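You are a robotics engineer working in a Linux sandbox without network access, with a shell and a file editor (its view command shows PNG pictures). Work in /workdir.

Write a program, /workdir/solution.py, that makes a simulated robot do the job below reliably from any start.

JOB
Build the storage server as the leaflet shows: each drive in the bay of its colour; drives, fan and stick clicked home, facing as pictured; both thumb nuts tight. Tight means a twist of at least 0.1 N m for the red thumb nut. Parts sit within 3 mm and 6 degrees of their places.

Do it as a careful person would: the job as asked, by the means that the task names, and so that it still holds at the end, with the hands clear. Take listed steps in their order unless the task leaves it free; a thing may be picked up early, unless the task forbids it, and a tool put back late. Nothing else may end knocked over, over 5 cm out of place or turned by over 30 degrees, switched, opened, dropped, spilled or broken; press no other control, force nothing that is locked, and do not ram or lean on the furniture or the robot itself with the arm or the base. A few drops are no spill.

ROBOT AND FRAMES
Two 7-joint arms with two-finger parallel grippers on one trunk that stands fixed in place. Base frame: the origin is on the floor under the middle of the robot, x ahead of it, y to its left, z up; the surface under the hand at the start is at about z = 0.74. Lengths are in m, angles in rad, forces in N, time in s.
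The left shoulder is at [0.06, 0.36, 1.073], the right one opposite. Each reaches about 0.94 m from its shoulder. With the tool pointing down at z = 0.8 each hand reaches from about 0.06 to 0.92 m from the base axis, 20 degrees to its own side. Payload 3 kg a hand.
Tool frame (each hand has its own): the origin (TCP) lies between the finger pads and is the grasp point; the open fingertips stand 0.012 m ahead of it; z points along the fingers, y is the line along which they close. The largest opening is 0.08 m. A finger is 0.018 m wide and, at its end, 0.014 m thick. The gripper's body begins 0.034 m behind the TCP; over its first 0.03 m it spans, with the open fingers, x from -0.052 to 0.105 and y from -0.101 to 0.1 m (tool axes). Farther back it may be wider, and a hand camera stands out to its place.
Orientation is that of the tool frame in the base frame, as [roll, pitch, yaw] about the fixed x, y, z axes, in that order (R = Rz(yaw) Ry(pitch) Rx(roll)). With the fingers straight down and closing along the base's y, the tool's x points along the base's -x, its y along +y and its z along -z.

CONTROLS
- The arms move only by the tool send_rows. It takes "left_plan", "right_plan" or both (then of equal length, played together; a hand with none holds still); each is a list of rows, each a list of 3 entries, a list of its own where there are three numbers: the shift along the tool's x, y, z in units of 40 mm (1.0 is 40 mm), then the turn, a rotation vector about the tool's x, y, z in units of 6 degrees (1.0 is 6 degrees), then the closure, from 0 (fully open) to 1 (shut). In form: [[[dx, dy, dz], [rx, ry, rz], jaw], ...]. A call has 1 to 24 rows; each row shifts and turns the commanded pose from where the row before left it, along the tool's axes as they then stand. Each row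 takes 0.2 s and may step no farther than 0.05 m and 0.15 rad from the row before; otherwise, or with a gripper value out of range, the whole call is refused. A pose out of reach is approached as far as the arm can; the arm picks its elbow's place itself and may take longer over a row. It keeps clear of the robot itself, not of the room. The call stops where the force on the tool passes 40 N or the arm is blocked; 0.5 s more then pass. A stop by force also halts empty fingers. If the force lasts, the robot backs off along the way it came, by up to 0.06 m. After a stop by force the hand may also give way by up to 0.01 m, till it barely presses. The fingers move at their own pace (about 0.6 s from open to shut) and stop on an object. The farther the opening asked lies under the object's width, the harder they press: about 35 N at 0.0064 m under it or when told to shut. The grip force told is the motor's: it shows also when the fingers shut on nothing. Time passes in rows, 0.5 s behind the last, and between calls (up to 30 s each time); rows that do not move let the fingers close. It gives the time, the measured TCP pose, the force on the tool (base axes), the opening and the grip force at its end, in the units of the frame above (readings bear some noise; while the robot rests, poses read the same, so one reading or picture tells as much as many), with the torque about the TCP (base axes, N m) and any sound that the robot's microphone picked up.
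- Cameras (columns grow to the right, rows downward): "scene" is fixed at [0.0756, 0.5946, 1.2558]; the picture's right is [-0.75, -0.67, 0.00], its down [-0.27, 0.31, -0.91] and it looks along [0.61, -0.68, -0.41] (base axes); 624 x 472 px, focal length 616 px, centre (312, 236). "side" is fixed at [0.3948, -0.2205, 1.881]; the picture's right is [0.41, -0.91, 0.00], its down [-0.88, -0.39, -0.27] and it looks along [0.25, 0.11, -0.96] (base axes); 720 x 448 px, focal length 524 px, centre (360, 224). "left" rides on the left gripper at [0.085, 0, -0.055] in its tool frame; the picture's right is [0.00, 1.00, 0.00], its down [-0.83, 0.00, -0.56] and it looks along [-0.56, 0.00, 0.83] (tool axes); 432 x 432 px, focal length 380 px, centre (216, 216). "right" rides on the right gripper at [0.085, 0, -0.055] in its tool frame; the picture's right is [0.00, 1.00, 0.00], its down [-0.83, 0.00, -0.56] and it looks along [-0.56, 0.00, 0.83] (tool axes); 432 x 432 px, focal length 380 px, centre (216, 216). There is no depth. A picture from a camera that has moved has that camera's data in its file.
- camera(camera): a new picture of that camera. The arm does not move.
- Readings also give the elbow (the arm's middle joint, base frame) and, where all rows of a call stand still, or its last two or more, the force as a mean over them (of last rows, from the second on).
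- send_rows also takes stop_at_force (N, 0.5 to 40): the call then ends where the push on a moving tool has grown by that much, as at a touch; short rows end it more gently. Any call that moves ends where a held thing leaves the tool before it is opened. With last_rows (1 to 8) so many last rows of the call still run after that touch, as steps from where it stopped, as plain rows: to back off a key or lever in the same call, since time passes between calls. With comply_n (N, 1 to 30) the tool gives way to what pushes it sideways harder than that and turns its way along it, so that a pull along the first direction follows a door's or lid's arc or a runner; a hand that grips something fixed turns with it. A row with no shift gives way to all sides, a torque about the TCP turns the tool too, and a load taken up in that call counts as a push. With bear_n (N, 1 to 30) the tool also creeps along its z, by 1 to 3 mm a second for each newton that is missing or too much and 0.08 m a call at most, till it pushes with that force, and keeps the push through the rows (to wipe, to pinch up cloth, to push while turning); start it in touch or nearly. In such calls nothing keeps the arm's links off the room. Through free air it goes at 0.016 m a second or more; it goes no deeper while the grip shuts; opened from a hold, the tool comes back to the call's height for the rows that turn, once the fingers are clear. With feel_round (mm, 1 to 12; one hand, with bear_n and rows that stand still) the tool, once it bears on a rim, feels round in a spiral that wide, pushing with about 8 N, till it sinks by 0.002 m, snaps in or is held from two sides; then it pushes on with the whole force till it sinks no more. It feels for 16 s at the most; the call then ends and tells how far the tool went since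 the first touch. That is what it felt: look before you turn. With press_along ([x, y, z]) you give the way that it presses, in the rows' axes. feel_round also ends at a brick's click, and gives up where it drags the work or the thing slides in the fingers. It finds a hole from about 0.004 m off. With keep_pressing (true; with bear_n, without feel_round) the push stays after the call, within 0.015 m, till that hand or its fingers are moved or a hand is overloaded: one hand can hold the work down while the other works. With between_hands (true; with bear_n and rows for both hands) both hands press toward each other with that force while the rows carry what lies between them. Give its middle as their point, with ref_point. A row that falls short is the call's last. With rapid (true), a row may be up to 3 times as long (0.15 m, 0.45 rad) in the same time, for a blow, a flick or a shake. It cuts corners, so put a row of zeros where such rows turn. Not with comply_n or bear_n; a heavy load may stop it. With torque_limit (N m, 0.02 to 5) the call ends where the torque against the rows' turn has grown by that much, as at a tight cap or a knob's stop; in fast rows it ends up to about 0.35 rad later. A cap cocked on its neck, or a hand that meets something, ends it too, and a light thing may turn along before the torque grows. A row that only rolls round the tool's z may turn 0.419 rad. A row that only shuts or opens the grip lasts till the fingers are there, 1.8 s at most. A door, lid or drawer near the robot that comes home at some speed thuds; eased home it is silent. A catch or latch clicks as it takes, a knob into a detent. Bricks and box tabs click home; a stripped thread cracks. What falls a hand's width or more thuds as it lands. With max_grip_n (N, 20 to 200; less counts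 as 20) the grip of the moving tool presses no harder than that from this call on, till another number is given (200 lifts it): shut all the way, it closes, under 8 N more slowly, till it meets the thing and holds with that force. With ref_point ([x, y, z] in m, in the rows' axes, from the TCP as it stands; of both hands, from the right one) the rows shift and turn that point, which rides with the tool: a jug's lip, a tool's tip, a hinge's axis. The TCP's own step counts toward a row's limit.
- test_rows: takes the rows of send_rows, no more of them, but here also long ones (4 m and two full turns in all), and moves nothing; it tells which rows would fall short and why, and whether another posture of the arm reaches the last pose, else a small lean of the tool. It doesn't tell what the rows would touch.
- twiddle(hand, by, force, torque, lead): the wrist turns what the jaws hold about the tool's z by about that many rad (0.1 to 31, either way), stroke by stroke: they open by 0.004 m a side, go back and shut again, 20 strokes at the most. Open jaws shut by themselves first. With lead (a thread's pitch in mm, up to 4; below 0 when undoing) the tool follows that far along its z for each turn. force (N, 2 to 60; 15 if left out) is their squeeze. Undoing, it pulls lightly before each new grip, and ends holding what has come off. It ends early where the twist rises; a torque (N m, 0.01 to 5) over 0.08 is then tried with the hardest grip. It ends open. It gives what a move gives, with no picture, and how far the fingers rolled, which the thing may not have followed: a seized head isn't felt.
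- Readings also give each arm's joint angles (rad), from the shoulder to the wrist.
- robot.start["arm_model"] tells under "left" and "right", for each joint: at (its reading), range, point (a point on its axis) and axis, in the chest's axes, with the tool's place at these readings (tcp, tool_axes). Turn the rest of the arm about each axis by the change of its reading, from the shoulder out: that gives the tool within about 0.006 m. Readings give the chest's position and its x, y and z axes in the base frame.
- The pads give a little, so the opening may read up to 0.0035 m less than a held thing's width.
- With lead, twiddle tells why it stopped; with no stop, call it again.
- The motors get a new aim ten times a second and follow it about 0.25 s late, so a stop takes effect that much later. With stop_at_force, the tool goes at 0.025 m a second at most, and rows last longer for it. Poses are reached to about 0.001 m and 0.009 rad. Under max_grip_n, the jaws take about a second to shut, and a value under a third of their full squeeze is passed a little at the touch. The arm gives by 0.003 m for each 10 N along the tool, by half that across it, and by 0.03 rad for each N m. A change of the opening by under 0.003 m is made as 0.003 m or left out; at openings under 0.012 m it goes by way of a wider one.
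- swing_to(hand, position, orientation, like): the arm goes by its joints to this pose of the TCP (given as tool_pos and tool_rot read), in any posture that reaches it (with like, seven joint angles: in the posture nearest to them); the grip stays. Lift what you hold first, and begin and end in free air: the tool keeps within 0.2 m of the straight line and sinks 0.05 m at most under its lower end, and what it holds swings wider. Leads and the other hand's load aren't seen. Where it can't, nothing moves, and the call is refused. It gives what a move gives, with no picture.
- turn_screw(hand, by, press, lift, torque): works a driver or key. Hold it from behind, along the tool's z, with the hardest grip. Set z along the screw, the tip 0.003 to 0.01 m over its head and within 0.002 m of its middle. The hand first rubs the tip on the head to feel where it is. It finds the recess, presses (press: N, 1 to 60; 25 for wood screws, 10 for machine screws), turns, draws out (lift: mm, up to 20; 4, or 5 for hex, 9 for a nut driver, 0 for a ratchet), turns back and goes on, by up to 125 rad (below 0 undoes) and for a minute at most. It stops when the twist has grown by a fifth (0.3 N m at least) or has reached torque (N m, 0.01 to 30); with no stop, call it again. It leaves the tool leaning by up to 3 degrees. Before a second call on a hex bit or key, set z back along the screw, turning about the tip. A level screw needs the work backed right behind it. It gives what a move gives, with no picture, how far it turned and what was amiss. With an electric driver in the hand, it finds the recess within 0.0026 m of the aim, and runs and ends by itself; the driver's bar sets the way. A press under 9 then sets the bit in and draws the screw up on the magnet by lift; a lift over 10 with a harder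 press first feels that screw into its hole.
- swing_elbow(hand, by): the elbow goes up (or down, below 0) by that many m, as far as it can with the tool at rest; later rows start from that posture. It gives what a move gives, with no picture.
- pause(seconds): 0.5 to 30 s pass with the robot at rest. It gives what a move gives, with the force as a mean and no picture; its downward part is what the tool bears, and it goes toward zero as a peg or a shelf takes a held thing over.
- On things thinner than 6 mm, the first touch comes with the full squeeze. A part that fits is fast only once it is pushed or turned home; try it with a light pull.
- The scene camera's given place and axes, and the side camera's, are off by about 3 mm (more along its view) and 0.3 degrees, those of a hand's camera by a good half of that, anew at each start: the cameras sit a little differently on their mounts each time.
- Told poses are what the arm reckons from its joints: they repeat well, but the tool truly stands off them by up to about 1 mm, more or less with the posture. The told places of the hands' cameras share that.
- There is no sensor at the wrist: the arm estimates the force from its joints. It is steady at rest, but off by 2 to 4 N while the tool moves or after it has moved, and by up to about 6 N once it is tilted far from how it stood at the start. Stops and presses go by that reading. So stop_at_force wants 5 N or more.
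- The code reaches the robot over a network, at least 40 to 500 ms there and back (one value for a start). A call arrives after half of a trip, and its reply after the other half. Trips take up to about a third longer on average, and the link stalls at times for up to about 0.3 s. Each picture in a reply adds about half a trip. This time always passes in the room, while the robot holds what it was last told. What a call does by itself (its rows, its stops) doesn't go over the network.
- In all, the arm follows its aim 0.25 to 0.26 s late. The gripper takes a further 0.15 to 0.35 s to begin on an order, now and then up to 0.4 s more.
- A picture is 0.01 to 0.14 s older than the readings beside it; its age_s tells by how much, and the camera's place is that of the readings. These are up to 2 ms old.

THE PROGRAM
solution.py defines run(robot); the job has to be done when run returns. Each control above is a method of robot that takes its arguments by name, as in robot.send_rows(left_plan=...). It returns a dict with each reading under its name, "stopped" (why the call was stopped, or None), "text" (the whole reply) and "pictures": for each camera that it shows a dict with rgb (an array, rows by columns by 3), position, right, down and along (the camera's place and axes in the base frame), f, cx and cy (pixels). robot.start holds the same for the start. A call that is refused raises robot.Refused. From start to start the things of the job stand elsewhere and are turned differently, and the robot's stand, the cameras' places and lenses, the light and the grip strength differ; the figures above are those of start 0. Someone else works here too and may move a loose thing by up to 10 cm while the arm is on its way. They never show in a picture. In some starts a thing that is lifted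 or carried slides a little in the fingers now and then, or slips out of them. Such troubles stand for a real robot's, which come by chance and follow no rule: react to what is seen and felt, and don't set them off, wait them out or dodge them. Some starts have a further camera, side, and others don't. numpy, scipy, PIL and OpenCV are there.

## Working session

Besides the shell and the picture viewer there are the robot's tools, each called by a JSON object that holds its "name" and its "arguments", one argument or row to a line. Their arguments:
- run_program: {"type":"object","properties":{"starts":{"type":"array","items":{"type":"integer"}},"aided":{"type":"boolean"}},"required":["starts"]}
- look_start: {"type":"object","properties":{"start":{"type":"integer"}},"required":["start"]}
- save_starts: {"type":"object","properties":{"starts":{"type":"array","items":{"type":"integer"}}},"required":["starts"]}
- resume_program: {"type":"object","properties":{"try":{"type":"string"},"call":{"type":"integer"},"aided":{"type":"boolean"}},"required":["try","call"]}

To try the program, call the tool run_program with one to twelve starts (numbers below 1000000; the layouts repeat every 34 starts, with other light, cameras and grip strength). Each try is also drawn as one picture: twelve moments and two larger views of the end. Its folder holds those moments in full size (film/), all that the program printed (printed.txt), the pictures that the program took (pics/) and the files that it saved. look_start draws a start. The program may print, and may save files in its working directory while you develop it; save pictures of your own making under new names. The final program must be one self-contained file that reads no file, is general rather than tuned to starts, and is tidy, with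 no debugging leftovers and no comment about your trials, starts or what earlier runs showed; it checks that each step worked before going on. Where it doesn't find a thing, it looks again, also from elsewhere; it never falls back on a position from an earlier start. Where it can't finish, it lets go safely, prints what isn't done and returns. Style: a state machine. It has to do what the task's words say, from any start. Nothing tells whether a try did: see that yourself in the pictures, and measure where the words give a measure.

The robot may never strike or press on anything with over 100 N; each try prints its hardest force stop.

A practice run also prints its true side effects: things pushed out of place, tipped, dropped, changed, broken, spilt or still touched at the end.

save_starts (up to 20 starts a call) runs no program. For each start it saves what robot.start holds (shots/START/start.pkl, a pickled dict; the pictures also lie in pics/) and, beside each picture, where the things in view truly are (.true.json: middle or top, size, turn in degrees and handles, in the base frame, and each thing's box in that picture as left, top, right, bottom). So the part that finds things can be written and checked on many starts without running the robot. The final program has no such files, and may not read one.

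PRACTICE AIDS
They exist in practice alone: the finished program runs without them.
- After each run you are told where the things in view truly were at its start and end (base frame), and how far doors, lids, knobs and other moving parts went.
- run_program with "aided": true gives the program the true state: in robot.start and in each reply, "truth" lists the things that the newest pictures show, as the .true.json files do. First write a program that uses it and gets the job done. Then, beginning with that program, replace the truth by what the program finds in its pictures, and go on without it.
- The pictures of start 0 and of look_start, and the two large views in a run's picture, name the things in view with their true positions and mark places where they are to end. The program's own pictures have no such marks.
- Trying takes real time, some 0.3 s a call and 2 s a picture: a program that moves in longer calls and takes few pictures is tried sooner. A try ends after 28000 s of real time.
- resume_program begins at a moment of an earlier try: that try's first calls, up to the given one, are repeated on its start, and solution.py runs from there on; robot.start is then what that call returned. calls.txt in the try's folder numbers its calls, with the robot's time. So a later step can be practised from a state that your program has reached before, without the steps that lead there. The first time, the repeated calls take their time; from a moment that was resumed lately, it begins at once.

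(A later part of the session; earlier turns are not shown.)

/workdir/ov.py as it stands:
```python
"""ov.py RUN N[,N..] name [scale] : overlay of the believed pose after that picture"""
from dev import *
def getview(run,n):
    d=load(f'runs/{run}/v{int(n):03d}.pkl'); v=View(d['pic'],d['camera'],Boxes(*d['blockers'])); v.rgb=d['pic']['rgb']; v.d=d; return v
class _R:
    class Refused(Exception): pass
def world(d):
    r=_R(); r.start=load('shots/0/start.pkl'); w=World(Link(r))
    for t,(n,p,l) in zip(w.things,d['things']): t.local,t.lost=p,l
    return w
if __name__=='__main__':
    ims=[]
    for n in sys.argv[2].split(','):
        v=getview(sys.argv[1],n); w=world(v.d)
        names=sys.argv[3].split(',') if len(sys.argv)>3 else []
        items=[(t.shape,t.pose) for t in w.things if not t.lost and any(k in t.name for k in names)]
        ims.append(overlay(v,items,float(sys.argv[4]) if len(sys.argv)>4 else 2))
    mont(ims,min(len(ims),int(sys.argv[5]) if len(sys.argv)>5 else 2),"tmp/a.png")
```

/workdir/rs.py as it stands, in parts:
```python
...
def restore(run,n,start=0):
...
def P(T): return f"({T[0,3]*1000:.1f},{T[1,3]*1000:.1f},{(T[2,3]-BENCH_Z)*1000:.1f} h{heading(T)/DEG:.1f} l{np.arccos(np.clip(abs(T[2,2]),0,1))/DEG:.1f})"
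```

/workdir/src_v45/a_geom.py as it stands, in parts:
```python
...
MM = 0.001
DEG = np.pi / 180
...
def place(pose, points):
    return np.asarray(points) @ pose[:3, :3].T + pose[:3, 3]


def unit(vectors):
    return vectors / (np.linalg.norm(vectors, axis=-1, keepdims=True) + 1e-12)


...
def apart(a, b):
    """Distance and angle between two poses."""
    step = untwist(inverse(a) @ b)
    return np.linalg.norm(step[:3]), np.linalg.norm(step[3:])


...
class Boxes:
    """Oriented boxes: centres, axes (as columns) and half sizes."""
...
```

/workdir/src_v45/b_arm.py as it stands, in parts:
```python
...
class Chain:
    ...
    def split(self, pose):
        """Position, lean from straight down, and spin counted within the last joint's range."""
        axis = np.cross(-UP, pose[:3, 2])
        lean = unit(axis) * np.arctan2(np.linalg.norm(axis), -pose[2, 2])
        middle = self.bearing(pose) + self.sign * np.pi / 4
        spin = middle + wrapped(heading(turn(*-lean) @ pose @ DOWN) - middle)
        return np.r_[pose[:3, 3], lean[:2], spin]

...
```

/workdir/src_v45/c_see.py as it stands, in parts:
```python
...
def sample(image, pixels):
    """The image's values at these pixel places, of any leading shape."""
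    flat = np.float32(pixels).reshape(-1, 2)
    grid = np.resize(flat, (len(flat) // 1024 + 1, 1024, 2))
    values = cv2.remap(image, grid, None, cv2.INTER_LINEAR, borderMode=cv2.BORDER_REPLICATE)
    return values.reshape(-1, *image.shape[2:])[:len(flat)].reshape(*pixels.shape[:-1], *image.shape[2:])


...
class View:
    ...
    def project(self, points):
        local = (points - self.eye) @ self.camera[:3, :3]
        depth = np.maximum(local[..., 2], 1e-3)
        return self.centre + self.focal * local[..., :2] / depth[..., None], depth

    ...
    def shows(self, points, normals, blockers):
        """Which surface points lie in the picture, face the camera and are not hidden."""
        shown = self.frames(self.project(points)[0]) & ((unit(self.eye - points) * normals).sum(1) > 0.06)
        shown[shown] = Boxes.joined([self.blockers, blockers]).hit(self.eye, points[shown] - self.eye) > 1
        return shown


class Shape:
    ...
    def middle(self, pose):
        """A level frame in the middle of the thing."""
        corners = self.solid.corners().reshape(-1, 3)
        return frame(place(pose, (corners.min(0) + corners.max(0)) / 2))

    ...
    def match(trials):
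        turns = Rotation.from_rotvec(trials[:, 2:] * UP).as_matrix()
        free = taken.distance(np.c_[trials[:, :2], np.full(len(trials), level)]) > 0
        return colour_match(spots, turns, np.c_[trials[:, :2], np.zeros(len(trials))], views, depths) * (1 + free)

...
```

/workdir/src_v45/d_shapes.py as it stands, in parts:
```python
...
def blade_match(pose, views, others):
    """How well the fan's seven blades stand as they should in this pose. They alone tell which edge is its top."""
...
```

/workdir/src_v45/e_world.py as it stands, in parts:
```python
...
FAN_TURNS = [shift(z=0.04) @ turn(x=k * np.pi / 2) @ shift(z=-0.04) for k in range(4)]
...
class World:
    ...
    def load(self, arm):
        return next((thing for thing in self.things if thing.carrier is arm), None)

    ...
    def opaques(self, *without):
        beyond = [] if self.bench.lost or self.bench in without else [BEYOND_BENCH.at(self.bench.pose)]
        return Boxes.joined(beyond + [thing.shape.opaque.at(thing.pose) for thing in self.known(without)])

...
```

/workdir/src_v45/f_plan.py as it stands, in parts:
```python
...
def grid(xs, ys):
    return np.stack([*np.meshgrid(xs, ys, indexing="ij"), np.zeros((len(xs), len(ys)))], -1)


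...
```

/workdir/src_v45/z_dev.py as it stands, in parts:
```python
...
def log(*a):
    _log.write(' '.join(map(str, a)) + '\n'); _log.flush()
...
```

```bash
cd /workdir; cat src/e_world.py
```

```text
# ---------------------------------------------------------------- how the things lie and are held

def loose(width):
    """The least opening that frees a thing of this width."""
    return min(max(width + 4 * MM, 13 * MM), FULL_OPENING)


class Grip:
    """The tool's pose in a thing's frame, with the width between the jaws.

    To reach farther the hand may come rolled; the thing then swings into line as it is lifted.
    To get into a corner it may come and go along its fingers."""

    def __init__(self, pose, width, cost=0.0, roll=0.0, along_fingers=False):
        self.pose, self.width, self.cost, self.roll, self.along_fingers = pose, width, cost, roll, along_fingers
        self.approach = pose @ turn(x=roll)
        self.snug = width > FULL_OPENING - MM
        self.straight = pose[2, 2] < -np.cos(4 * DEG)
        self.release = loose(width + 0.03 * abs(roll)) if width else 0.0

    def way_out(self, pose):
        """The way up from a thing in this pose: along the fingers, or the steepest one along the gripped faces."""
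        _, closing, fingers = (pose @ self.pose)[:3, :3].T
        return -fingers if self.along_fingers else unit(UP - closing[2] * closing)


def pinches(points, closing, approach, width, tilts, cost=0.0, rolls=(0,)):
    """Grips at points in mm. They close along one direction and come along another, tilted about the first."""
    grips = []
    for point, tilt, roll, sign in itertools.product(points, tilts, rolls, (1, -1)):
        y = sign * np.array(closing, float)
        z = place(turn(*np.multiply(closing, tilt * DEG)), approach)
        grips.append(Grip(frame(np.multiply(point, MM), np.transpose([np.cross(y, z), y, z])), width * MM, cost + abs(tilt) / 40, roll * DEG))
    return grips


def rim_pinches(closing, half, heights, inset, width):
    """Grips on the faces of an upright plate, all round its rim."""
    along, (low, high) = np.cross(UP, closing), heights
    sides = [(side * along, [side * (half - inset) * along + z * UP for z in np.linspace(low + 10, high - 10, 4)]) for side in (1, -1)]
    ends = [(way, [side * (half - 10) * along + z * UP for side in (-1, 0, 1)]) for way, z in ((UP, high - inset), (-UP, low + inset))]
    return [grip for outward, points in sides + ends for grip in pinches(points, closing, -outward, width, TILTS, 1)]


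def flat_pinches(width, thickness, heights, tilts=(0, 15, -15, 30, -30)):
    """Grips across a plate that lies on either face, with the fingertips just over what it lies on."""
    return [grip for side, z, tilt in itertools.product((1, -1), heights, tilts)
            for grip in pinches([(side * (0.9 - thickness / 2 + 12 * np.cos(tilt * DEG) + 9.3 * abs(np.sin(tilt * DEG))), 0, z)], Y, -side * X, width, [tilt])]


def lying(shape, up):
    """The pose at the base's axis in which the thing rests on the bench with this direction of its own upward."""
    side = np.cross(up, UP)
    tipped = turn(*(side * np.pi / 2 if side.any() else [np.pi * (up[2] < 0), 0, 0]))
    corners = shape.solid.at(tipped).corners().reshape(-1, 3)
    middle = (corners.min(0) + corners.max(0)) / 2
    return shift(-middle[0], -middle[1], BENCH_Z - corners[:, 2].min()) @ tipped


PLATE = 4 * MM
FACING = -90 * DEG
HALF_TURN = [np.eye(4), turn(z=np.pi)]
ANY_TURN = [turn(z=k * 15 * DEG) for k in range(24)]
FAN_TURNS = [shift(z=0.04) @ turn(x=k * np.pi / 2) @ shift(z=-0.04) for k in range(4)]
NUT_FLIP = shift(z=0.015) @ turn(x=np.pi)
TILTS = (0, 15, -15, 30, -30, 45, -45)


class Thing:
    """A thing on the bench. Its pose is kept relative to its carrier: a hand, the chassis or nothing.

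    Its rescues are further grips, for when it has fallen. A small thing has a poise, which tells how it tips when let go."""

    def __init__(self, name, shape, rests=(), yaws=(), alike=(np.eye(4),), grips=(), rescues=(), turns=(np.eye(4),), presses=(),
                 sure=0.6, stands=True, poise=None):
        self.name, self.shape, self.yaws, self.alike = name, shape, yaws, alike
        self.presses, self.sure, self.stands, self.poise = presses, sure, stands, poise
        self.rests = [lying(shape, up) for up in rests]
        self.upright = lying(shape, UP)
        self.grips, self.rescues = ([Grip(spin @ grip.pose, grip.width, grip.cost, grip.roll) for grip in group if self.takes(grip) for spin in turns]
                                    for group in (grips, rescues))
        if poise:
            self.rescues = [Grip(grip.pose, grip.width, grip.cost + 0.5, along_fingers=True) for grip in self.grips + self.rescues]
        self.carrier, self.local, self.play = None, turn(z=FACING), np.zeros(3)
        self.origin = self.seat = None
        self.lost, self.fallen, self.searches = True, False, 0

    def takes(self, grip):
        """Whether the hand is clear of the thing itself in this grip."""
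        solid = self.shape.solid.at(inverse(grip.approach))
        return PALM.gap(solid) > 3 * MM and finger_boxes(max(grip.release, grip.width + 4 * MM)).gap(solid) > MM

    @property
    def pose(self):
        return self.local if self.carrier is None else self.carrier.pose @ self.local

    @property
    def solid(self):
        return self.shape.solid.at(self.pose)

    def put(self, pose, carrier=None):
        self.carrier, self.lost = carrier, False
        self.local = pose if carrier is None else inverse(carrier.pose) @ pose


def make_fixtures():
    quarters = FACING + np.arange(4) * np.pi / 2
    return [Thing("bench", bench_shape(), yaws=FACING + np.arange(-6, 6.1, 0.5) * DEG),
            Thing("leaflet", leaflet_shape(), yaws=FACING + np.arange(-25, 26) * DEG, sure=0.4),
            Thing("rack", rack_shape(), yaws=quarters, sure=0.55),
            Thing("panel rack", panel_rack_shape(), yaws=quarters[:2], alike=HALF_TURN)]


def make_chassis():
    bays = [grip for x in BAYS.values() for z, tilts in ((58, [0]), (60, TILTS[1:3]), (61, TILTS[3:5]))
            for grip in pinches([(x, 0, z)], Y, -UP, 77.2, tilts, abs(x) / 60)]
    chassis = Thing("chassis", chassis_shape(), [UP], grips=bays, sure=0.55)
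    chassis.grips += pinches([(FAN_X + 14.4, y, 45) for y in (-28, 28)], X, -UP, 3, TILTS[1:5])
    return chassis


def make_drive(colour):
    across = flat_pinches(70, 15, (22, 40, 62, 86), TILTS) + pinches([(0, 0, 22)], Y, UP, 70, TILTS, 1)
    return Thing(f"{colour} drive", drive_shape(colour), [UP, X, -X, Y, -Y], sure=0.52,
                 grips=pinches([(0, 0, 86)], Y, -UP, 70, TILTS), rescues=across + rim_pinches(X, 35, (10, 100), 8, 15),
                 presses=pinches([(0, 0, 112)], Y, -UP, 0, TILTS[:5]))


def make_fan():
    edges = [grip for side in (1, -1) for x, tilts in ((10.5, [0]), (12, TILTS[1:3]), (14, TILTS[3:5]))
             for z in (40, 31, 49)[:3 if any(tilts) else 1] for grip in pinches([(side * x, 0, z)], Y, -side * X, 80, tilts, abs(z - 40) / 20)]
    deep = pinches([(0, 0, 68)], X, -UP, 25, TILTS[:3]) + pinches([(0, 0, 74)], X, -UP, 25, [0], 0.5)
    shallow = [grip for y in (26, -26) for z, tilts in ((84, [0]), (86, TILTS[1:3])) for grip in pinches([(0, y, z)], X, -UP, 25, tilts, 0.3)]
    corners = [grip for side in (1, -1) for grip in pinches([(0, side * 38, 78)], X, -UP, 25, (-side * 27, -side * 36, -side * 45), 1.5)]
    return Thing("fan", fan_shape(), [X, UP, -X], alike=FAN_TURNS, sure=0.65,
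                 grips=edges + deep + shallow + corners, turns=FAN_TURNS,
                 presses=pinches([(0, 0, 92)], Y, -UP, 0, [0]) + pinches([(0, 0, 95)], X, -UP, 0, TILTS[1:5]))


def make_filter():
    return Thing("dust filter", filter_shape(), [UP, X], alike=HALF_TURN, sure=0.45, stands=False,
                 grips=pinches([(0, 24, 90), (0, -24, 90)], X, -UP, 6, TILTS),
                 rescues=flat_pinches(80, 6, (20, 40)) + rim_pinches(X, 40, (0, 96), 3, 6),
                 presses=pinches([(0, 0, 108)], X, -UP, 0, [0]) + pinches([(0, 0, 108)], Y, -UP, 0, [0]))


def make_panel():
    return Thing("side panel", panel_shape(), [Y], alike=HALF_TURN, sure=0.3, stands=False,
                 grips=pinches([(72, 0, 94.3), (-72, 0, 94.3)], Y, -UP, 3, TILTS[:5]),
                 presses=pinches([(0, 0, 114)], Y, -UP, 0, [0]))


def make_lid():
    tilts = (*TILTS[:5], 38, -38)
    return Thing("lid", lid_shape(Shape("grey")), [UP], yaws=np.arange(0, 180, 3) * DEG, alike=HALF_TURN, sure=0.55,
                 grips=pinches([(0, 0, 22)], Y, -UP, 16, tilts) + pinches([(22, 0, 22), (-22, 0, 22)], Y, -UP, 16, tilts, 1)
                 + pinches([(x, 0, 26) for x in (-22, 0, 22)], Y, -UP, 16, tilts, 3, rolls=(14, -14)))


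def make_nut():
    upright = [grip for z, tilt in ((13.5, 0), (15.7, 15), (16.2, 23), (16.7, 30), (16.7, 36))
               for grip in pinches([(0, 0, z)], Y, -UP, 17.6, {tilt, -tilt})]
    slanted = [grip for side in (1, -1) for z, tilts in ((15.7, (45, 63)), (7.5, [90]), (-0.7, (135, 153)))
               for grip in pinches([(side * 7.6, 0, z)], Y, -UP, 17.6, np.multiply(side, tilts), 1.5)]
    by_its_ends = [grip for side in (1, -1) for grip in pinches([(side * 7.5, 0, 7.5)], UP, -side * X, 15, [0], 3)]
    return Thing("thumb nut", nut_shape(), [UP, X, -UP], alike=ANY_TURN, sure=0.65, poise=nut_poise,
                 grips=upright + slanted, rescues=by_its_ends + pinches([(0, 0, -0.7)], Y, UP, 17.6, TILTS[:3], 5), turns=ANY_TURN[:12])


def nut_poise(pose):
    """Let go in this pose, a nut tips upright (1), onto its side (0), onto its cap (-1) or any way (-2)."""
    up = pose[2, 2]
    return up if up > 0.85 or abs(up) < 0.4 or up < -0.95 else -2


def make_stick():
    flat = [grip for side in (1, -1) for grip in pinches([(0, side * 11.6, 35)], X, -UP, 18, (-side * 45, -side * 50), 1)]
    quarter, endwise = turn(z=np.pi / 2), shift(z=0.021) @ turn(x=np.pi / 2)
    lying_grips = [(quarter, 18, 9, 27), (np.eye(4), 9, 18, 27), (quarter @ endwise, 42, 9, 0), (endwise, 42, 18, 0)]
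    return Thing("boot stick", stick_shape(), [UP, Y, X], alike=HALF_TURN, sure=0.25, stands=False, poise=stick_poise,
                 grips=pinches([(0, 0, 35)], X, -UP, 18, (0, 15, -15, 33, -33, 45, -45)) + flat,
                 rescues=[Grip(way @ grip.pose, grip.width, grip.cost) for way, width, thickness, z in lying_grips
                          for grip in flat_pinches(width, thickness, [z], (0, 15, -15, 25, -25, 45, -45))],
                 presses=pinches([(0, 1, 57)], X, -UP, 0, [33]) + pinches([(0, -1, 57)], X, -UP, 0, [-33]))


def stick_poise(pose):
    """Let go in this pose, the stick tips flat (1), stays on its edge (0) or goes any way (-2)."""
    flat = abs(pose[2, 1])
    return flat if abs(pose[2, 2]) < 0.2 and not 0.2 < flat < 0.7 else -2


# ---------------------------------------------------------------- what is known of the bench

FAIR_SHARE = 0.2


class World:
    """Both arms and all things, kept up to date from the hands' cameras."""

    def __init__(self, link):
        self.link = link
        self.arms = [Arm(link, side) for side in SIDES]
        self.bench, self.leaflet, self.rack, self.panel_rack = self.fixtures = make_fixtures()
        self.chassis, self.fan, self.filter, self.lid, self.stick = make_chassis(), make_fan(), make_filter(), make_lid(), make_stick()
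        self.drives = [make_drive(colour) for colour in BAYS]
        self.panels, self.nuts = [make_panel(), make_panel()], [make_nut(), make_nut()]
        self.things = [self.bench, self.leaflet, self.chassis, self.lid, self.panel_rack, *self.drives, self.filter, self.stick,
                       self.rack, *self.panels, self.fan, *self.nuts]
        self.before_nuts = [*self.drives, self.fan, self.filter, *self.panels, self.lid]
        self.parts = [*self.before_nuts, *self.nuts, self.stick]

    def other(self, arm):
        return self.arms[arm is self.arms[0]]

    def load(self, arm):
        return next((thing for thing in self.things if thing.carrier is arm), None)

    def known(self, without):
        return [thing for thing in self.things if not thing.lost and thing not in without]

    def solids(self, *without):
        return Boxes.joined(thing.solid for thing in self.known(without))

    def opaques(self, *without):
        beyond = [] if self.bench.lost or self.bench in without else [BEYOND_BENCH.at(self.bench.pose)]
        return Boxes.joined(beyond + [thing.shape.opaque.at(thing.pose) for thing in self.known(without)])

    def merge_lid(self):
        """From now on the lid, which hides most of the chassis, is seen as a part of it."""
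        self.chassis.shape, self.lid.shape.opaque = server_shape(), Boxes()

    def picture(self, arm):
        picture = self.link.call("camera", camera=arm.side)["pictures"][arm.side]
        arm.exact = camera_pose(picture) @ inverse(CAMERA)
        if arm.camera_offset is None:
            fingers = View(picture, CAMERA, Boxes())
            found, _ = fit(finger_shape(arm.gap), np.eye(4), [fingers], Boxes(), CAMERA, [1.5 * MM, 1.5 * MM, 3 * MM] + [0.01 * DEG] * 3)
            arm.camera_offset = shift(*-found[:3, 3])
        blockers = Boxes.joined([finger_boxes(arm.gap).grown(MM).at(arm.pose), self.other(arm).body()])
        return View(picture, arm.pose @ arm.camera_offset @ CAMERA, blockers)

    def guesses(self, thing, views, depths):
        """Groups of poses at which to look for the thing. The first is where it is expected; one that slipped may be back or home."""
        home = [self.chassis.pose @ thing.seat] if thing.lost and thing.seat is not None else []
        yield [] if thing.origin is None else [self.supported(thing, thing.origin), *home]
        taken = Boxes.joined([self.solids(thing, *self.fixtures).grown(4 * MM), self.opaques(thing, self.rack, self.panel_rack)])

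        def vacant(poses):
            return [pose for pose in poses if taken.clear_of(thing.shape.middle(pose))]

        if thing in self.panels and not self.panel_rack.lost:
            yield vacant(self.panel_slots())
        levels = [0] + [top - BENCH_Z for _, top in self.plates(thing) if thing.fallen and top > BENCH_Z + 0.01]
        for level, rest in itertools.product(levels, thing.rests if thing.shape.colour != "any" else ()):
            poses = colour_guesses(thing.shape, raised(rest, level), views, taken, depths)
            poses = vacant(self.supported(thing, pose) for pose in poses if abs(self.footing(thing, pose)) < 7 * MM)
            for spin in ANY_TURN[::2] if thing in self.nuts and abs(rest[2, 2]) < 0.5 else ANY_TURN[:1]:
                yield [thing.shape.middle(pose) @ spin @ inverse(thing.shape.middle(pose)) @ pose for pose in poses]
        if len(thing.yaws):
            yield vacant(outline_guesses(thing.shape, thing.yaws, views, depths))

    def panel_slots(self):
        return [self.panel_rack.pose @ shift(0, y * MM, PLATE) for y in PANEL_SLOTS]

    def plates(self, thing):
        """The flat parts on which this thing could lie, each with the height of its top."""
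        bases = [base for base in self.known([thing]) if base in (self.rack, self.panel_rack, self.chassis, self.lid)]
        plates = [base.solid.part(0) for base in bases if thing not in (*self.fixtures, self.chassis)]
        return [(plate, plate.centre[0, 2] + plate.half[0, 2]) for plate in plates]

    def footing(self, thing, pose):
        """How far the thing has to rise to rest on the bench or on the plates under it."""
        corners = thing.shape.solid.at(pose).corners().reshape(-1, 3)
        feet = corners + (corners.mean(0) - corners) * [0.3, 0.3, 0]
        floor = np.full(len(feet), BENCH_Z + PLATE * (self.rack.lost and thing in (*self.drives, self.filter, self.stick)))
        for plate, top in self.plates(thing):
            over = (plate.distance(feet * [1, 1, 0] + plate.centre * UP) == 0) & (feet[:, 2] > top - 7 * MM)
            floor = np.maximum(floor, top * over)
        return (floor - feet[:, 2]).max()

    def supported(self, thing, pose, views=()):
        """The pose, set on what is under it if it is nearly there: along the line of sight, or else upright."""
        if thing is self.bench:
            return shift(*pose[:2, 3], BENCH_Z) @ turn(z=heading(pose))
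        rise = self.footing(thing, pose)
        way = unit(views[0].eye - thing.shape.middle(pose)[:3, 3]) if len(views) == 1 else UP
        return shift(*rise * way / max(way[2], 0.5)) @ pose if abs(rise) < 7 * MM and (square(pose) or not thing.fallen or thing in self.nuts) else pose

    def locate(self, thing, views):
        """Finds the thing in the pictures, where it was or anywhere else. Returns whether it did.

        The first good match counts, or the best of all for a nut or a thing that has fallen. After vain searches a fair one will do."""
        if thing in self.panels and not thing.lost and self.chassis.solid.gap(thing.solid) < 0:
            return True
        thing.origin = thing.origin if thing.lost else thing.pose
        others = self.opaques(thing)
        depths = [view.open_depth(others) for view in views]
        twins = Boxes.joined(twin.solid for twin in self.known([thing]) if twin.name == thing.name)
        pose, fair, mark = None, None, thing.sure * (1 - 0.07 * min(thing.searches, 3) * thing.lost)
        for rank, guesses in enumerate(self.guesses(thing, views, depths)):
            found, merit = best_fit(thing.shape, guesses, views, others, depths, rank == 0, thing.fallen)
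            if rank == 0 and thing.searches and not thing.lost and merit > 0.66 * thing.sure:
                fair = found
            if merit > mark and twins.clear_of(thing.shape.middle(found)) and (pose is None or thing.fallen or apart(found, pose)[0] < 0.025):
                pose, mark = found, merit + 0.03 * (rank == 0)
            if pose is not None and not thing.fallen and thing not in self.nuts:
                break
        if thing in self.parts and len(views) > (1 if thing.fallen else 4) and (pose is None or thing.fallen and not thing.poise):
            guesses = tumbled_guesses(thing.shape, views, depths, [(other.shape, other.pose) for other in self.known([thing])], others)
            found, merit = best_fit(thing.shape, guesses, views, others, depths, False, True)
            if merit > mark + 0.02 and Boxes.joined([twins, others]).clear_of(thing.shape.middle(found)):
                pose, thing.fallen = found, True
        pose = fair if pose is None else pose
        if pose is None:
            thing.lost, thing.searches = True, thing.searches + 1
            return False
        if thing is not self.chassis:
            pose = self.supported(thing, pose, views)
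        if thing in self.panels and not self.panel_rack.lost:
            self.refine(self.panel_rack, views)
            pose = next((slot for slot in self.panel_slots() if apart(slot, pose)[0] < 0.025), pose)
        if thing is self.fan and abs(pose[2, 0]) < 0.5:
            ends = [pose @ spin for spin in HALF_TURN]
            pose = max(ends, key=lambda end: likeness(thing.shape, end, views, depths) + 0.08 * end[:3, 0] @ thing.pose[:3, 0])
        if thing in self.nuts:
            ends = sorted((pose, pose @ NUT_FLIP), key=lambda end: end[:3, 2] @ thing.pose[:3, 2] < -0.5)
            pose = max(ends, key=lambda end: hole_match(end, views, others))
            pose = pose @ turn(z=heading(inverse(pose) @ thing.pose))
        likes = sorted((pose @ spin for spin in thing.alike), key=lambda like: apart(like, thing.pose)[1])
        thing.put(max(likes, key=lambda like: blade_match(like, views, others)) if thing is self.fan else likes[0])
        return True

    def refine(self, thing, views, distance=1.5 * MM):
        """Corrects a resting thing's pose by a little. Returns the share of its edges that were found."""
        shape = thing.shape
        pose, share = fit(shape, self.supported(thing, thing.pose), views, self.opaques(thing), shape.middle(thing.pose), shape.doubt(distance))
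        if share > FAIR_SHARE:
            thing.put(pose if thing is self.chassis else self.supported(thing, pose, views))
        return share

    def gauge(self, thing, views):
        """Measures how a thing sits in the hand, as it was gripped or slid. Returns the share of its edges that were found."""
        arm, others = thing.carrier, self.opaques(thing)
        if thing in self.panels or all(others.hit(view.eye, thing.pose[None, :3, 3] - view.eye)[0] < 1 for view in views):
            return 0.0
        plays = [thing.play, (6 * MM, 6 * MM, 8 * DEG)]
        firm, slid = (fit(thing.shape, thing.pose, views, others, arm.pose, [x, 0.3 * MM, z, 0.3 * DEG, swivel, 0.4 * DEG]) for x, z, swivel in plays)
        pose, share = slid if slid[1] > max(firm[1] + 0.1, thing.sure) else firm
        thing.put(pose, arm)
        thing.play = np.minimum(thing.play, [0.3 * MM, 0.1 * MM, 0.3 * DEG])
        return share
```

```bash
cd /workdir; cat runs/053_start1132/printed.txt | head -30; sed -n 218,280p runs/053_start1132/log.txt | cut -c1-200; cat tmp/show.py; cat rs.py
```

```text
CHECK: the fan is not home
CHECK: the fan is not home
CHECK: the fan is not home
CHECK: the fan is not home
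CHECK: the fan is not home
CHECK: the fan is not home
Not done: fan, dust filter, side panel, side panel, lid, thumb nut, thumb nut, boot stick
      refine chassis 0.55  (612.9,-24.8,-0.2 h-88.9 l0.0) d[ 0.2 -0.2 -0.5][-0.   0.1  0. ] 0.2s
      locate red drive True [0.84] (612.0,22.4,27.9 h-89.4 l0.2) d[0.7 0.  0. ][ 0.   0.1 -0.5] 0.1s
CHOOSE 
   plan fan relay left cost1.93 tool(885.7,351.7,24.8 h170.3 l15.3) goalFalse via (692.9,39.2,269.6 h114.0 l55.1) tool(678.7,-14.8,308.5 h-180.0 l55.1) 0.8s
PICK fan
   #127 t383 l 17  p[888.6 350.5 190.1] F[ 0.4 -1.   0.6] gap80.0/0 
   #128 picture left
      locate fan True [0.87] (845.8,358.5,12.7 h109.2 l89.9) d[ 0.   0.  -0.6][-0.4 -0.1 -0.5] 0.0s
   #129 t389 l 13 {'stop_at_force': 10} p[885.2 352.5  65. ] F[-0.3 -1.   0.4] gap80.0/0 
   #130 picture left
      locate fan True [0.77] (845.7,359.0,12.5 h132.6 l89.9) d[-0.1 -0.5 -0.2][ 0.  -0.1  0.2] 0.1s
   #131 t391 l 4 {'stop_at_force': 8} p[885.5 349.5  44.2] F[ 0.  -0.3  0.1] gap80.0/0 
   #132 t394 l 14 {'stop_at_force': 5} p[885.2 349.3  37.7] F[ 0.7 -1.9  0.7] gap80.0/0 stopped in row 13 (left hand): the force on the tool changed by as much as was asked; the commanded pose now lie
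   #133 t398 l 18 {'stop_at_force': 34} p[886.  356.2  27.5] F[-2.1  0.2  5. ] gap80.0/0 
   #134 t400 l 2  p[885.6 356.3  25.1] F[0.5 0.  1.7] gap79.5/41 
   #135 t402 l 8 {'stop_at_force': 25} p[884.9 356.1  36.8] F[ 0.8 -0.3 -1.4] gap79.5/41 
HAND_OVER fan
   #136 t406 l 14  p[884.5 356.7 199.4] F[-0.3 -1.3 -0.1] gap79.5/41 
   #137 t411 l 24  p[689.7  29.1 296.3] F[ 1.5 -0.5 -0.5] gap79.5/41 
   #138 t412 l 1  p[681.6  15.1 300.9] F[ 2.1 -0.3 -1.2] gap79.5/42 
   #139 picture left
      gauge fan 0.51  (693.3,38.4,269.8 h115.0 l55.5) d[ 0.  -0.7  1. ][-0.1 -0.2  0.1] 0.1s
   #140 t416 r 17  p[666.4 -64.2 342.5] F[-0.6  0.3 -0.7] gap37.1/0 
   #141 picture right
   #142 t420 r 7 {'stop_at_force': 8} p[678.9 -17.5 308.7] F[-0.6 -0.4 -0.8] gap37.1/0 
   #143 t422 r 2  p[679.  -17.5 308.5] F[-1.  -0.7 -1.1] gap24.9/44 
   #144 t423 l 2  p[681.5  14.6 300.6] F[ 0.4 -1.8  0.2] gap80.0/0 
   #145 t426 l 11  p[664.5  77.4 345.9] F[ 0.2 -1.8 -2.2] gap80.0/0 
   #146 picture right
      gauge fan 0.63  (693.4,37.6,270.6 h115.0 l55.6) d[-0.1 -0.3  0. ][ 1.   0.1 -0.1] 0.0s
   #147 t431 l 24  p[467.5 468.9 377.7] F[ 0.4 -0.8 -0.5] gap80.0/0 
   #148 t432 l 2  p[451.3 501.1 380.4] F[ 0.8 -1.8 -0.3] gap80.0/0 
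   #149 t435 l swing_to {'position': [0.4513, 0.5011, 1.1204], 'orientation': [-3.138, 0.0, 3.138], 'like': [-0.346613684281991, -0.43616856985420693, -0.00011069371856383795, 2.389322772875516, 0.003
CHOOSE 
   plan fan relay right cost0.00 tool(678.9,-17.2,308.5 h180.0 l56.1) goal(784.5,-82.3,0.0 h90.0 l0.0)  0.6s
CARRY fan
   #150 t445 r 24 {'stop_at_force': 12} p[723.7 -63.1 134.2] F[-0.2 -0.2  0.1] gap24.9/43 
   #151 t450 r 12 {'stop_at_force': 12} p[784.  -83.5  99.5] F[ 0.8 -0.2 -0.7] gap24.9/44 
   #152 picture right
      gauge fan 0.85  (785.6,-83.7,31.5 h89.8 l0.0) d[-0.1 -0.   0. ][-0.   0.1 -0.1] 0.0s
   #153 t452 r 5 {'stop_at_force': 8} p[782.5 -82.5  73.1] F[ 1.7 -0.6 -0.4] gap24.9/44 
   #154 picture right
      gauge fan 0.85  (784.2,-82.3,5.3 h89.8 l0.0) d[-0.   0.1  0. ][ 0. -0. -0.] 0.0s
SET_DOWN fan
   #155 t454 r 7 {'stop_at_force': 9} p[783.3 -82.3  67.9] F[-0.8  0.8  5.2] gap24.9/44 
   #156 t456 r 2  p[783.2 -82.4  67.8] F[0.3 0.4 0.2] gap29.0/0 
   #157 t458 r 11  p[782.2 -83.5 184.3] F[-0.5  0.3 -1. ] gap29.0/0 
   #158 picture right
      locate fan True [0.8] (782.7,-81.6,0.5 h89.8 l0.0) d[0.5 1.4 0.7][0.1 0.1 0.1] 0.0s
CHOOSE 
   plan fan seat right cost0.61 tool(757.7,-81.7,84.8 h-0.2 l0.0) goal(614.6,-111.8,39.8 h-88.9 l0.0)  1.0s
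PICK fan
   #159 t465 r 24  p[764.2 -82.  187.2] F[ 0.3 -0.7 -0.4] gap44.9/0 
   #160 t467 r 8  p[758.  -82.  187.2] F[ 0.2 -0.3 -0.5] gap44.9/0 
   #161 picture right
      locate fan True [0.82] (784.5,-82.3,0.3 h89.7 l0.0) d[-0.7 -1.8 -0.2][-1.  -0.3 -0.1] 0.0s
   #162 t471 r 8 {'stop_at_force': 10} p[757.1 -82.8 123.9] F[ 0.5 -0.5  0.6] gap44.9/0 
   #163 picture right
      locate fan True [0.8] (784.5,-82.8,0.1 h89.8 l0.0) d[-0.5  0.  -0.2][0.1 0.5 0. ] 0.0s
   #164 t474 r 6 {'stop_at_force': 10} p[758.6 -82.6  83.9] F[ 0.3  0.6 -0.1] gap44.9/0 
   #165 t476 r 2  p[758.6 -82.6  83.9] F[0.  0.6 0.1] gap24.4/43 
   #166 t478 r 8 {'stop_at_force': 25} p[758.1 -82.7  96.2] F[-0.2  1.  -1.7] gap24.4/44 
CARRY fan
"""show.py RUN N:x0,y0,x1,y1 ... : crops"""
from ov import *
ims=[]
for a in sys.argv[2:]:
    n,_,box=a.partition(':'); v=getview(sys.argv[1],n)
    x0,y0,x1,y1=map(int,box.split(',')) if box else (0,0,432,432)
    ims.append(crop(v.rgb,x0,y0,x1,y1,520/(x1-x0),0.8))
mont(ims,min(len(ims),2),'tmp/a.png')
"""restore a Build offline from sNNN.pkl"""
from dev import *
from ov import getview
class R:
    class Refused(Exception): pass
def restore(run,n,start=0):
    s=load(glob.glob(f'runs/{run}*/s{n:03d}.pkl')[0]); r=R(); r.start=s.get('readings') or load(f'shots/{start}/start.pkl')
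    b=Build(r); w=b.world
    for th,(local,lost,car) in zip(w.things,s['things']):
        th.gripped,th.local,th.lost,th.carrier=local,local,lost,{None:None,'chassis':w.chassis,'left':w.arms[0],'right':w.arms[1]}[car]
    for th,f in zip(w.things,s.get('fallen',())): th.fallen,th.origin=f
    for x,d in zip(b.steps,s['done']): x.done=d
    for a,(o,op,wd) in zip(w.arms,s['arms']): a.camera_offset,a.opening,a.width=o,op,wd
    b.aligned=s['aligned']; b.thing=None if s['thing'] is None else w.things[s['thing']]
    return b
def P(T): return f"({T[0,3]*1000:.1f},{T[1,3]*1000:.1f},{(T[2,3]-BENCH_Z)*1000:.1f} h{heading(T)/DEG:.1f} l{np.arccos(np.clip(abs(T[2,2]),0,1))/DEG:.1f})"
```

```bash
cd /workdir; cat > tmp/bl.py <<'EOF'
from rs import *
from ov import *
import sys
run=sys.argv[1]
b=restore(run,int(sys.argv[2])); w=b.world
for n in sys.argv[3:]:
    d=load(glob.glob(f'runs/{run}*/v{int(n):03d}.pkl')[0]); v=getview(run,n)
    pose=[p for nm,p,l in d['things'] if nm=='fan'][0]
    print(n,P(pose), 'facing',unit(v.eye-w.fan.shape.middle(pose)[:3,3])@pose[:3,0], 'dist',np.linalg.norm(v.eye-pose[:3,3]),[round(blade_match(pose@s,[v],Boxes()),1) for s in FAN_TURNS])
EOF
PYTHONPATH=$PYTHONPATH:. python tmp/bl.py 053_start1132 126 128 130 139 141 146 152 158 161 163 170; PYTHONPATH=$PYTHONPATH:. python tmp/show.py 053_start1132 128 130 158 185
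```

```text
128 (846.3,358.4,12.7 h-149.1 l89.7) facing 0.9105322795266807 dist 0.21684253210359913 [np.float64(1.8), np.float64(41.4), np.float64(-1.8), np.float64(-41.4)]
130 (845.8,358.5,12.7 h109.2 l89.9) facing 0.648655778955398 dist 0.10310080900882787 [0.0, 0.0, 0.0, 0.0]
139 (692.9,39.2,269.0 h114.8 l55.3) facing 0.41465851381564334 dist 0.07366022170053915 [0.0, 0.0, 0.0, 0.0]
141 (693.3,38.4,269.8 h115.0 l55.5) facing -0.0002431562281439589 dist 0.2017700123461494 [0.0, 0.0, 0.0, 0.0]
146 (693.1,37.7,270.6 h115.2 l56.2) facing -0.004659402630068889 dist 0.14939643920934295 [0.0, 0.0, 0.0, 0.0]
152 (785.6,-83.5,31.5 h90.0 l0.0) facing -0.006931515533837214 dist 0.14954637504059548 [0.0, 0.0, 0.0, 0.0]
158 (784.2,-82.1,-0.2 h89.7 l0.0) facing -0.004168019697155376 dist 0.25378388044971284 [0.0, 0.0, 0.0, 0.0]
161 (782.7,-81.6,0.5 h89.8 l0.0) facing 0.004405662251409195 dist 0.24866802177624797 [0.0, 0.0, 0.0, 0.0]
163 (784.5,-82.3,0.3 h89.7 l0.0) facing 0.002856214995282888 dist 0.18754869482123002 [0.0, 0.0, 0.0, 0.0]
170 (614.1,-111.0,155.9 h-89.1 l0.0) facing 0.00481498529647219 dist 0.1505819149388713 [0.0, 0.0, 0.0, 0.0]
```

View /workdir/tmp/a.png

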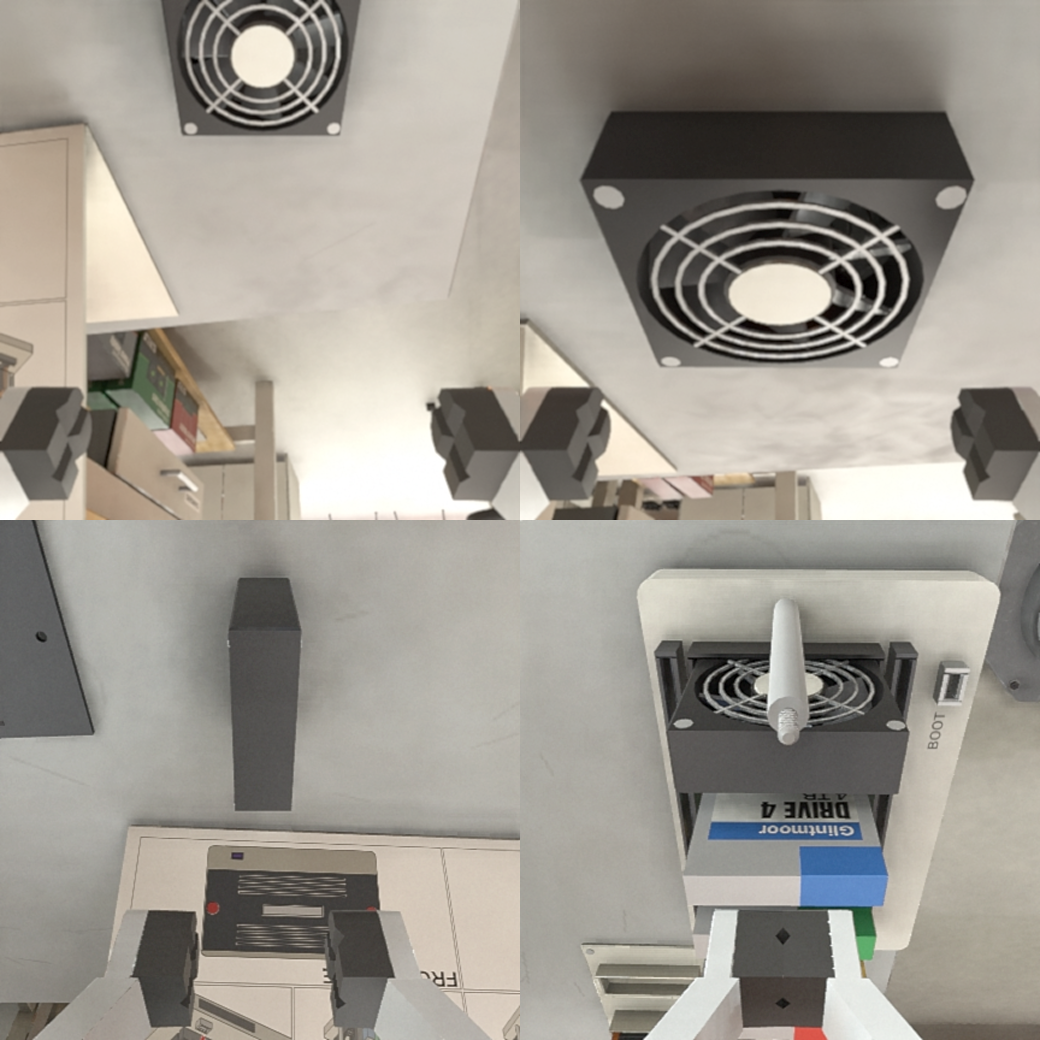

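```bash
cd /workdir; cat > tmp/bl2.py <<'EOF'
from rs import *
from ov import *
import sys,os
run=sys.argv[1]
b=restore(run,int(sys.argv[2])); w=b.world
pose=w.fan.pose
others=w.opaques(w.fan)
radius, angle = (grid.ravel() for grid in np.meshgrid(np.arange(18, 36) * MM, np.arange(84) * 2 * np.pi / 84))
for n in sys.argv[3:]:
    v=getview(run,n)
    points = place(pose, np.c_[np.full(len(angle), 6 * MM), radius * np.cos(angle), 0.04 + radius * np.sin(angle)])
    seen = v.shows(points, pose[:3, 0], others)
    print(n,P(pose), 'facing %.2f'%(unit(v.eye-w.fan.shape.middle(pose)[:3,3])@pose[:3,0]), 'dist %.2f'%np.linalg.norm(v.eye-pose[:3,3]),'seen %.2f'%seen.mean(),[round(float(blade_match(pose@s,[v],others)),1) for s in FAN_TURNS])
EOF
ls runs/053_start1132/v0[01]*; PYTHONPATH=$PYTHONPATH:. python tmp/bl2.py 053_start1132 13 4 6 11 13 128; grep -n "locate fan" runs/053_start1132/log.txt | head -4;  sed -n 1,16p runs/053_start1132/log.txt | cut -c1-160
```

```text
runs/053_start1132/v004.pkl
runs/053_start1132/v006.pkl
runs/053_start1132/v011.pkl
runs/053_start1132/v013.pkl
runs/053_start1132/v015.pkl
runs/053_start1132/v017.pkl
4 (846.3,358.4,12.7 h-149.1 l89.7) facing 0.87 dist 0.62 seen 1.00 [15.2, 10.9, -15.2, -10.9]
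6 (846.3,358.4,12.7 h-149.1 l89.7) facing 0.78 dist 0.69 seen 0.80 [10.2, 9.0, -10.2, -9.0]
11 (846.3,358.4,12.7 h-149.1 l89.7) facing 0.66 dist 0.83 seen 0.00 [0.0, 0.0, 0.0, 0.0]
13 (846.3,358.4,12.7 h-149.1 l89.7) facing 0.56 dist 0.98 seen 0.00 [0.0, 0.0, 0.0, 0.0]
128 (846.3,358.4,12.7 h-149.1 l89.7) facing 0.91 dist 0.22 seen 0.81 [1.8, 41.4, -1.8, -41.4]
31:      locate fan True [0.0, 0.75] (846.3,358.4,12.7 h-149.1 l89.7) d 2.2s
225:      locate fan True [0.87] (845.8,358.5,12.7 h109.2 l89.9) d[ 0.   0.  -0.6][-0.4 -0.1 -0.5] 0.0s
228:      locate fan True [0.77] (845.7,359.0,12.5 h132.6 l89.9) d[-0.1 -0.5 -0.2][ 0.  -0.1  0.2] 0.1s
266:      locate fan True [0.8] (782.7,-81.6,0.5 h89.8 l0.0) d[0.5 1.4 0.7][0.1 0.1 0.1] 0.0s
SURVEY 
   #1 t4 r 12  p[ 449.6 -500.4  380.7] F[ 1.6  0.3 -0.2] gap80.0/0 
   #2 t9 l 24  p[532.5 281.4 397.5] F[ 0.  -0.5 -1.1] gap49.9/0 
   #3 t12 l 14  p[547.1 300.  461.5] F[-0.1 -0.7 -1.1] gap49.9/0 
   #4 picture left
   #5 t15 l 9  p[546.6  39.8 461.5] F[-0.5  0.7 -1. ] gap80.0/0 
   #6 picture left
   #7 t21 l 24  p[486.9 330.4 407.8] F[ 0.2 -0.8 -0.2] gap80.0/0 
   #8 t24 l 14  p[452.8 500.3 377. ] F[ 1.3 -0.4  0.4] gap80.0/0 
   #9 t30 r 24  p[ 511.1 -311.1  430.4] F[ 1.3 -1.8  0.6] gap49.9/0 
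   #10 t33 r 14  p[ 547.6 -199.8  460.7] F[ 1.9 -0.7  0.4] gap49.9/0 
   #11 picture right
   #12 t36 r 8  p[ 578.  -414.8  460.4] F[ 2.5 -0.8 -0.9] gap80.0/0 
   #13 picture right
      locate bench True [0.0, 0.84] (512.6,-50.7,0.0 h-89.9 l0.0) d 1.6s
      locate leaflet True [0.0, 0.5] (905.2,38.0,3.3 h-92.1 l0.0) d 1.9s
```

```bash
cd /workdir; cat > tmp/bl3.py <<'EOF'
from rs import *
from ov import *
import sys,os,re
radius, angle = (grid.ravel() for grid in np.meshgrid(np.arange(18, 36) * MM, np.arange(84) * 2 * np.pi / 84))
for d in sorted(glob.glob('runs/05[0-3]_start*')):
    run=os.path.basename(d)
    if not os.path.exists(d+'/log.txt'): continue
    L=open(d+'/log.txt').read().split('\n')
    i=[k for k,l in enumerate(L) if l.startswith('PICK fan')]
    if not i: continue
    ns=[int(m.group(1)) for l in L[i[0]:i[0]+12] if (m:=re.match(r'\s+#(\d+) picture',l))][:2]
    if len(ns)<2: continue
    dd=load(f'{d}/v{ns[1]:03d}.pkl'); pose=[p for nm,p,l in dd['things'] if nm=='fan'][0]
    if abs(pose[2,0])<0.5: continue
    first=[p for nm,p,l in load(f'{d}/v{ns[0]:03d}.pkl')['things'] if nm=='fan'][0]
    out=[]
    vs=sorted(int(os.path.basename(f)[1:-4]) for f in glob.glob(d+'/v*.pkl'))
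    for n in vs[:4]+ns:
        v=getview(run,n)
        points = place(pose, np.c_[np.full(len(angle), 6 * MM), radius * np.cos(angle), 0.04 + radius * np.sin(angle)])
        seen = v.shows(points, pose[:3, 0], Boxes())
        f=unit(v.eye-points.mean(0))@pose[:3,0]
        if seen.mean()<0.3: continue
        light = np.log(sample(v.root, v.project(points[seen])[0]).mean(1))
        c=(light - light.mean()) @ np.exp(1j*(7 * angle[seen] - 45 * DEG))
        out.append(f"[{n} f{f:.2f} d{np.linalg.norm(v.eye-points.mean(0)):.2f} s{seen.mean():.2f} A{abs(c):.0f} ph{np.angle(c)/DEG:.0f}]")
    print(run[:13],'turned' if apart(first,pose)[1]>0.5 else '', 'NOTHOME' if 'fan is not home' in '\n'.join(L) else '',' '.join(out))
EOF
PYTHONPATH=$PYTHONPATH:. python tmp/bl3.py
```

```text
052_start1102   [4 f0.87 d0.62 s1.00 A18 ph19] [6 f0.88 d0.61 s1.00 A31 ph-6] [119 f0.89 d0.23 s0.89 A82 ph-2] [121 f0.62 d0.12 s1.00 A119 ph24]
052_start1106   [6 f0.95 d0.57 s1.00 A42 ph-4] [11 f0.99 d0.55 s1.00 A35 ph-12] [16 f0.93 d0.24 s1.00 A88 ph-10] [18 f0.77 d0.13 s1.00 A134 ph7]
052_start1111   [4 f0.99 d0.54 s1.00 A31 ph18] [6 f0.89 d0.59 s1.00 A68 ph-1] [238 f0.92 d0.24 s1.00 A111 ph2] [240 f0.75 d0.13 s1.00 A153 ph9]
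052_start1113   [6 f0.97 d0.56 s1.00 A27 ph-37] [11 f0.96 d0.56 s1.00 A30 ph-26] [17 f0.92 d0.24 s1.00 A61 ph-1] [19 f0.75 d0.13 s1.00 A103 ph8]
052_start1114   [4 f0.95 d0.56 s1.00 A18 ph-13] [122 f0.93 d0.24 s1.00 A87 ph-9] [124 f0.75 d0.13 s1.00 A150 ph4]
052_start1116   [4 f0.85 d0.63 s1.00 A63 ph-5] [6 f0.91 d0.59 s1.00 A56 ph-6] [11 f0.83 d0.66 s1.00 A25 ph8] [17 f0.99 d0.26 s1.00 A107 ph-21] [19 f0.97 d0.14 s1.00 A143 ph-14]
052_start1119   [4 f0.99 d0.55 s1.00 A22 ph66] [6 f0.89 d0.59 s1.00 A29 ph-5] [150 f0.92 d0.24 s1.00 A89 ph3] [152 f0.75 d0.13 s1.00 A156 ph10]
052_start1120   [4 f0.99 d0.55 s1.00 A20 ph27] [6 f0.89 d0.61 s1.00 A41 ph34] [133 f0.93 d0.24 s1.00 A84 ph0] [135 f0.76 d0.13 s1.00 A133 ph8]
052_start1121   [4 f0.88 d0.59 s1.00 A45 ph5] [6 f0.83 d0.62 s1.00 A57 ph2] [140 f0.92 d0.24 s1.00 A109 ph-10] [142 f0.75 d0.13 s1.00 A166 ph0]
052_start1122   [4 f0.97 d0.56 s1.00 A44 ph-15] [6 f0.88 d0.61 s1.00 A36 ph-2] [120 f0.93 d0.24 s1.00 A85 ph-4] [122 f0.76 d0.13 s1.00 A141 ph7]
052_start1123   [4 f0.85 d0.62 s1.00 A12 ph-28] [6 f0.80 d0.65 s1.00 A10 ph-122] [160 f0.99 d0.26 s1.00 A60 ph-5] [162 f0.96 d0.14 s1.00 A115 ph-2]
052_start1124   [6 f0.96 d0.56 s1.00 A62 ph-4] [11 f0.99 d0.55 s1.00 A19 ph35] [17 f0.93 d0.24 s1.00 A91 ph-6] [19 f0.75 d0.13 s1.00 A121 ph7]
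053_start1125   [4 f0.88 d0.61 s1.00 A54 ph1] [6 f0.86 d0.62 s1.00 A52 ph-20] [163 f0.99 d0.26 s1.00 A106 ph-17] [165 f0.97 d0.14 s1.00 A143 ph-11]
053_start1126   [4 f0.81 d0.66 s1.00 A20 ph5] [6 f0.89 d0.60 s1.00 A30 ph17] [11 f0.83 d0.64 s1.00 A38 ph-4] [148 f0.47 d0.11 s1.00 A37 ph34]
053_start1127 turned  [4 f0.86 d0.61 s1.00 A21 ph59] [6 f0.81 d0.65 s1.00 A29 ph42] [143 f0.91 d0.22 s0.82 A53 ph6] [145 f0.99 d0.26 s1.00 A37 ph4]
053_start1128   [5 f0.87 d0.59 s1.00 A54 ph9] [140 f0.91 d0.24 s1.00 A128 ph-11] [142 f0.75 d0.14 s1.00 A191 ph5]
053_start1129   [4 f0.90 d0.61 s1.00 A24 ph30] [6 f0.81 d0.68 s0.82 A12 ph55] [152 f0.93 d0.24 s1.00 A59 ph-2] [154 f0.75 d0.14 s1.00 A99 ph13]
053_start1130   [5 f0.83 d0.64 s1.00 A29 ph-11] [7 f0.87 d0.62 s1.00 A20 ph-2] [12 f0.78 d0.70 s0.72 A13 ph79] [148 f0.89 d0.22 s0.96 A117 ph-14] [150 f0.58 d0.13 s1.00 A4 ph25]
053_start1131   [4 f0.88 d0.60 s1.00 A21 ph-3] [6 f0.78 d0.67 s1.00 A22 ph-10] [153 f0.93 d0.23 s1.00 A96 ph-5] [155 f0.75 d0.13 s1.00 A131 ph3]
053_start1132  NOTHOME [4 f0.86 d0.63 s1.00 A18 ph-35] [6 f0.77 d0.70 s0.81 A13 ph-37] [128 f0.91 d0.22 s0.79 A40 ph-85] [130 f0.62 d0.13 s1.00 A103 ph-62]
053_start1133   [4 f0.89 d0.59 s1.00 A20 ph-40] [6 f0.78 d0.66 s0.55 A3 ph110] [141 f0.95 d0.23 s1.00 A79 ph-6] [143 f0.77 d0.13 s1.00 A115 ph3]
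053_start1134   [5 f0.98 d0.55 s1.00 A19 ph55] [112 f0.94 d0.24 s1.00 A60 ph-3] [114 f0.76 d0.13 s1.00 A111 ph9]
053_start1135   [4 f0.99 d0.55 s1.00 A39 ph6] [6 f0.87 d0.62 s0.54 A31 ph63] [122 f0.93 d0.24 s1.00 A122 ph-14] [124 f0.76 d0.13 s1.00 A163 ph-8]
053_start1137   [6 f0.99 d0.54 s1.00 A30 ph-32] [11 f0.95 d0.57 s1.00 A59 ph-12] [15 f0.93 d0.24 s1.00 A110 ph-16] [17 f0.76 d0.13 s1.00 A143 ph8]
```

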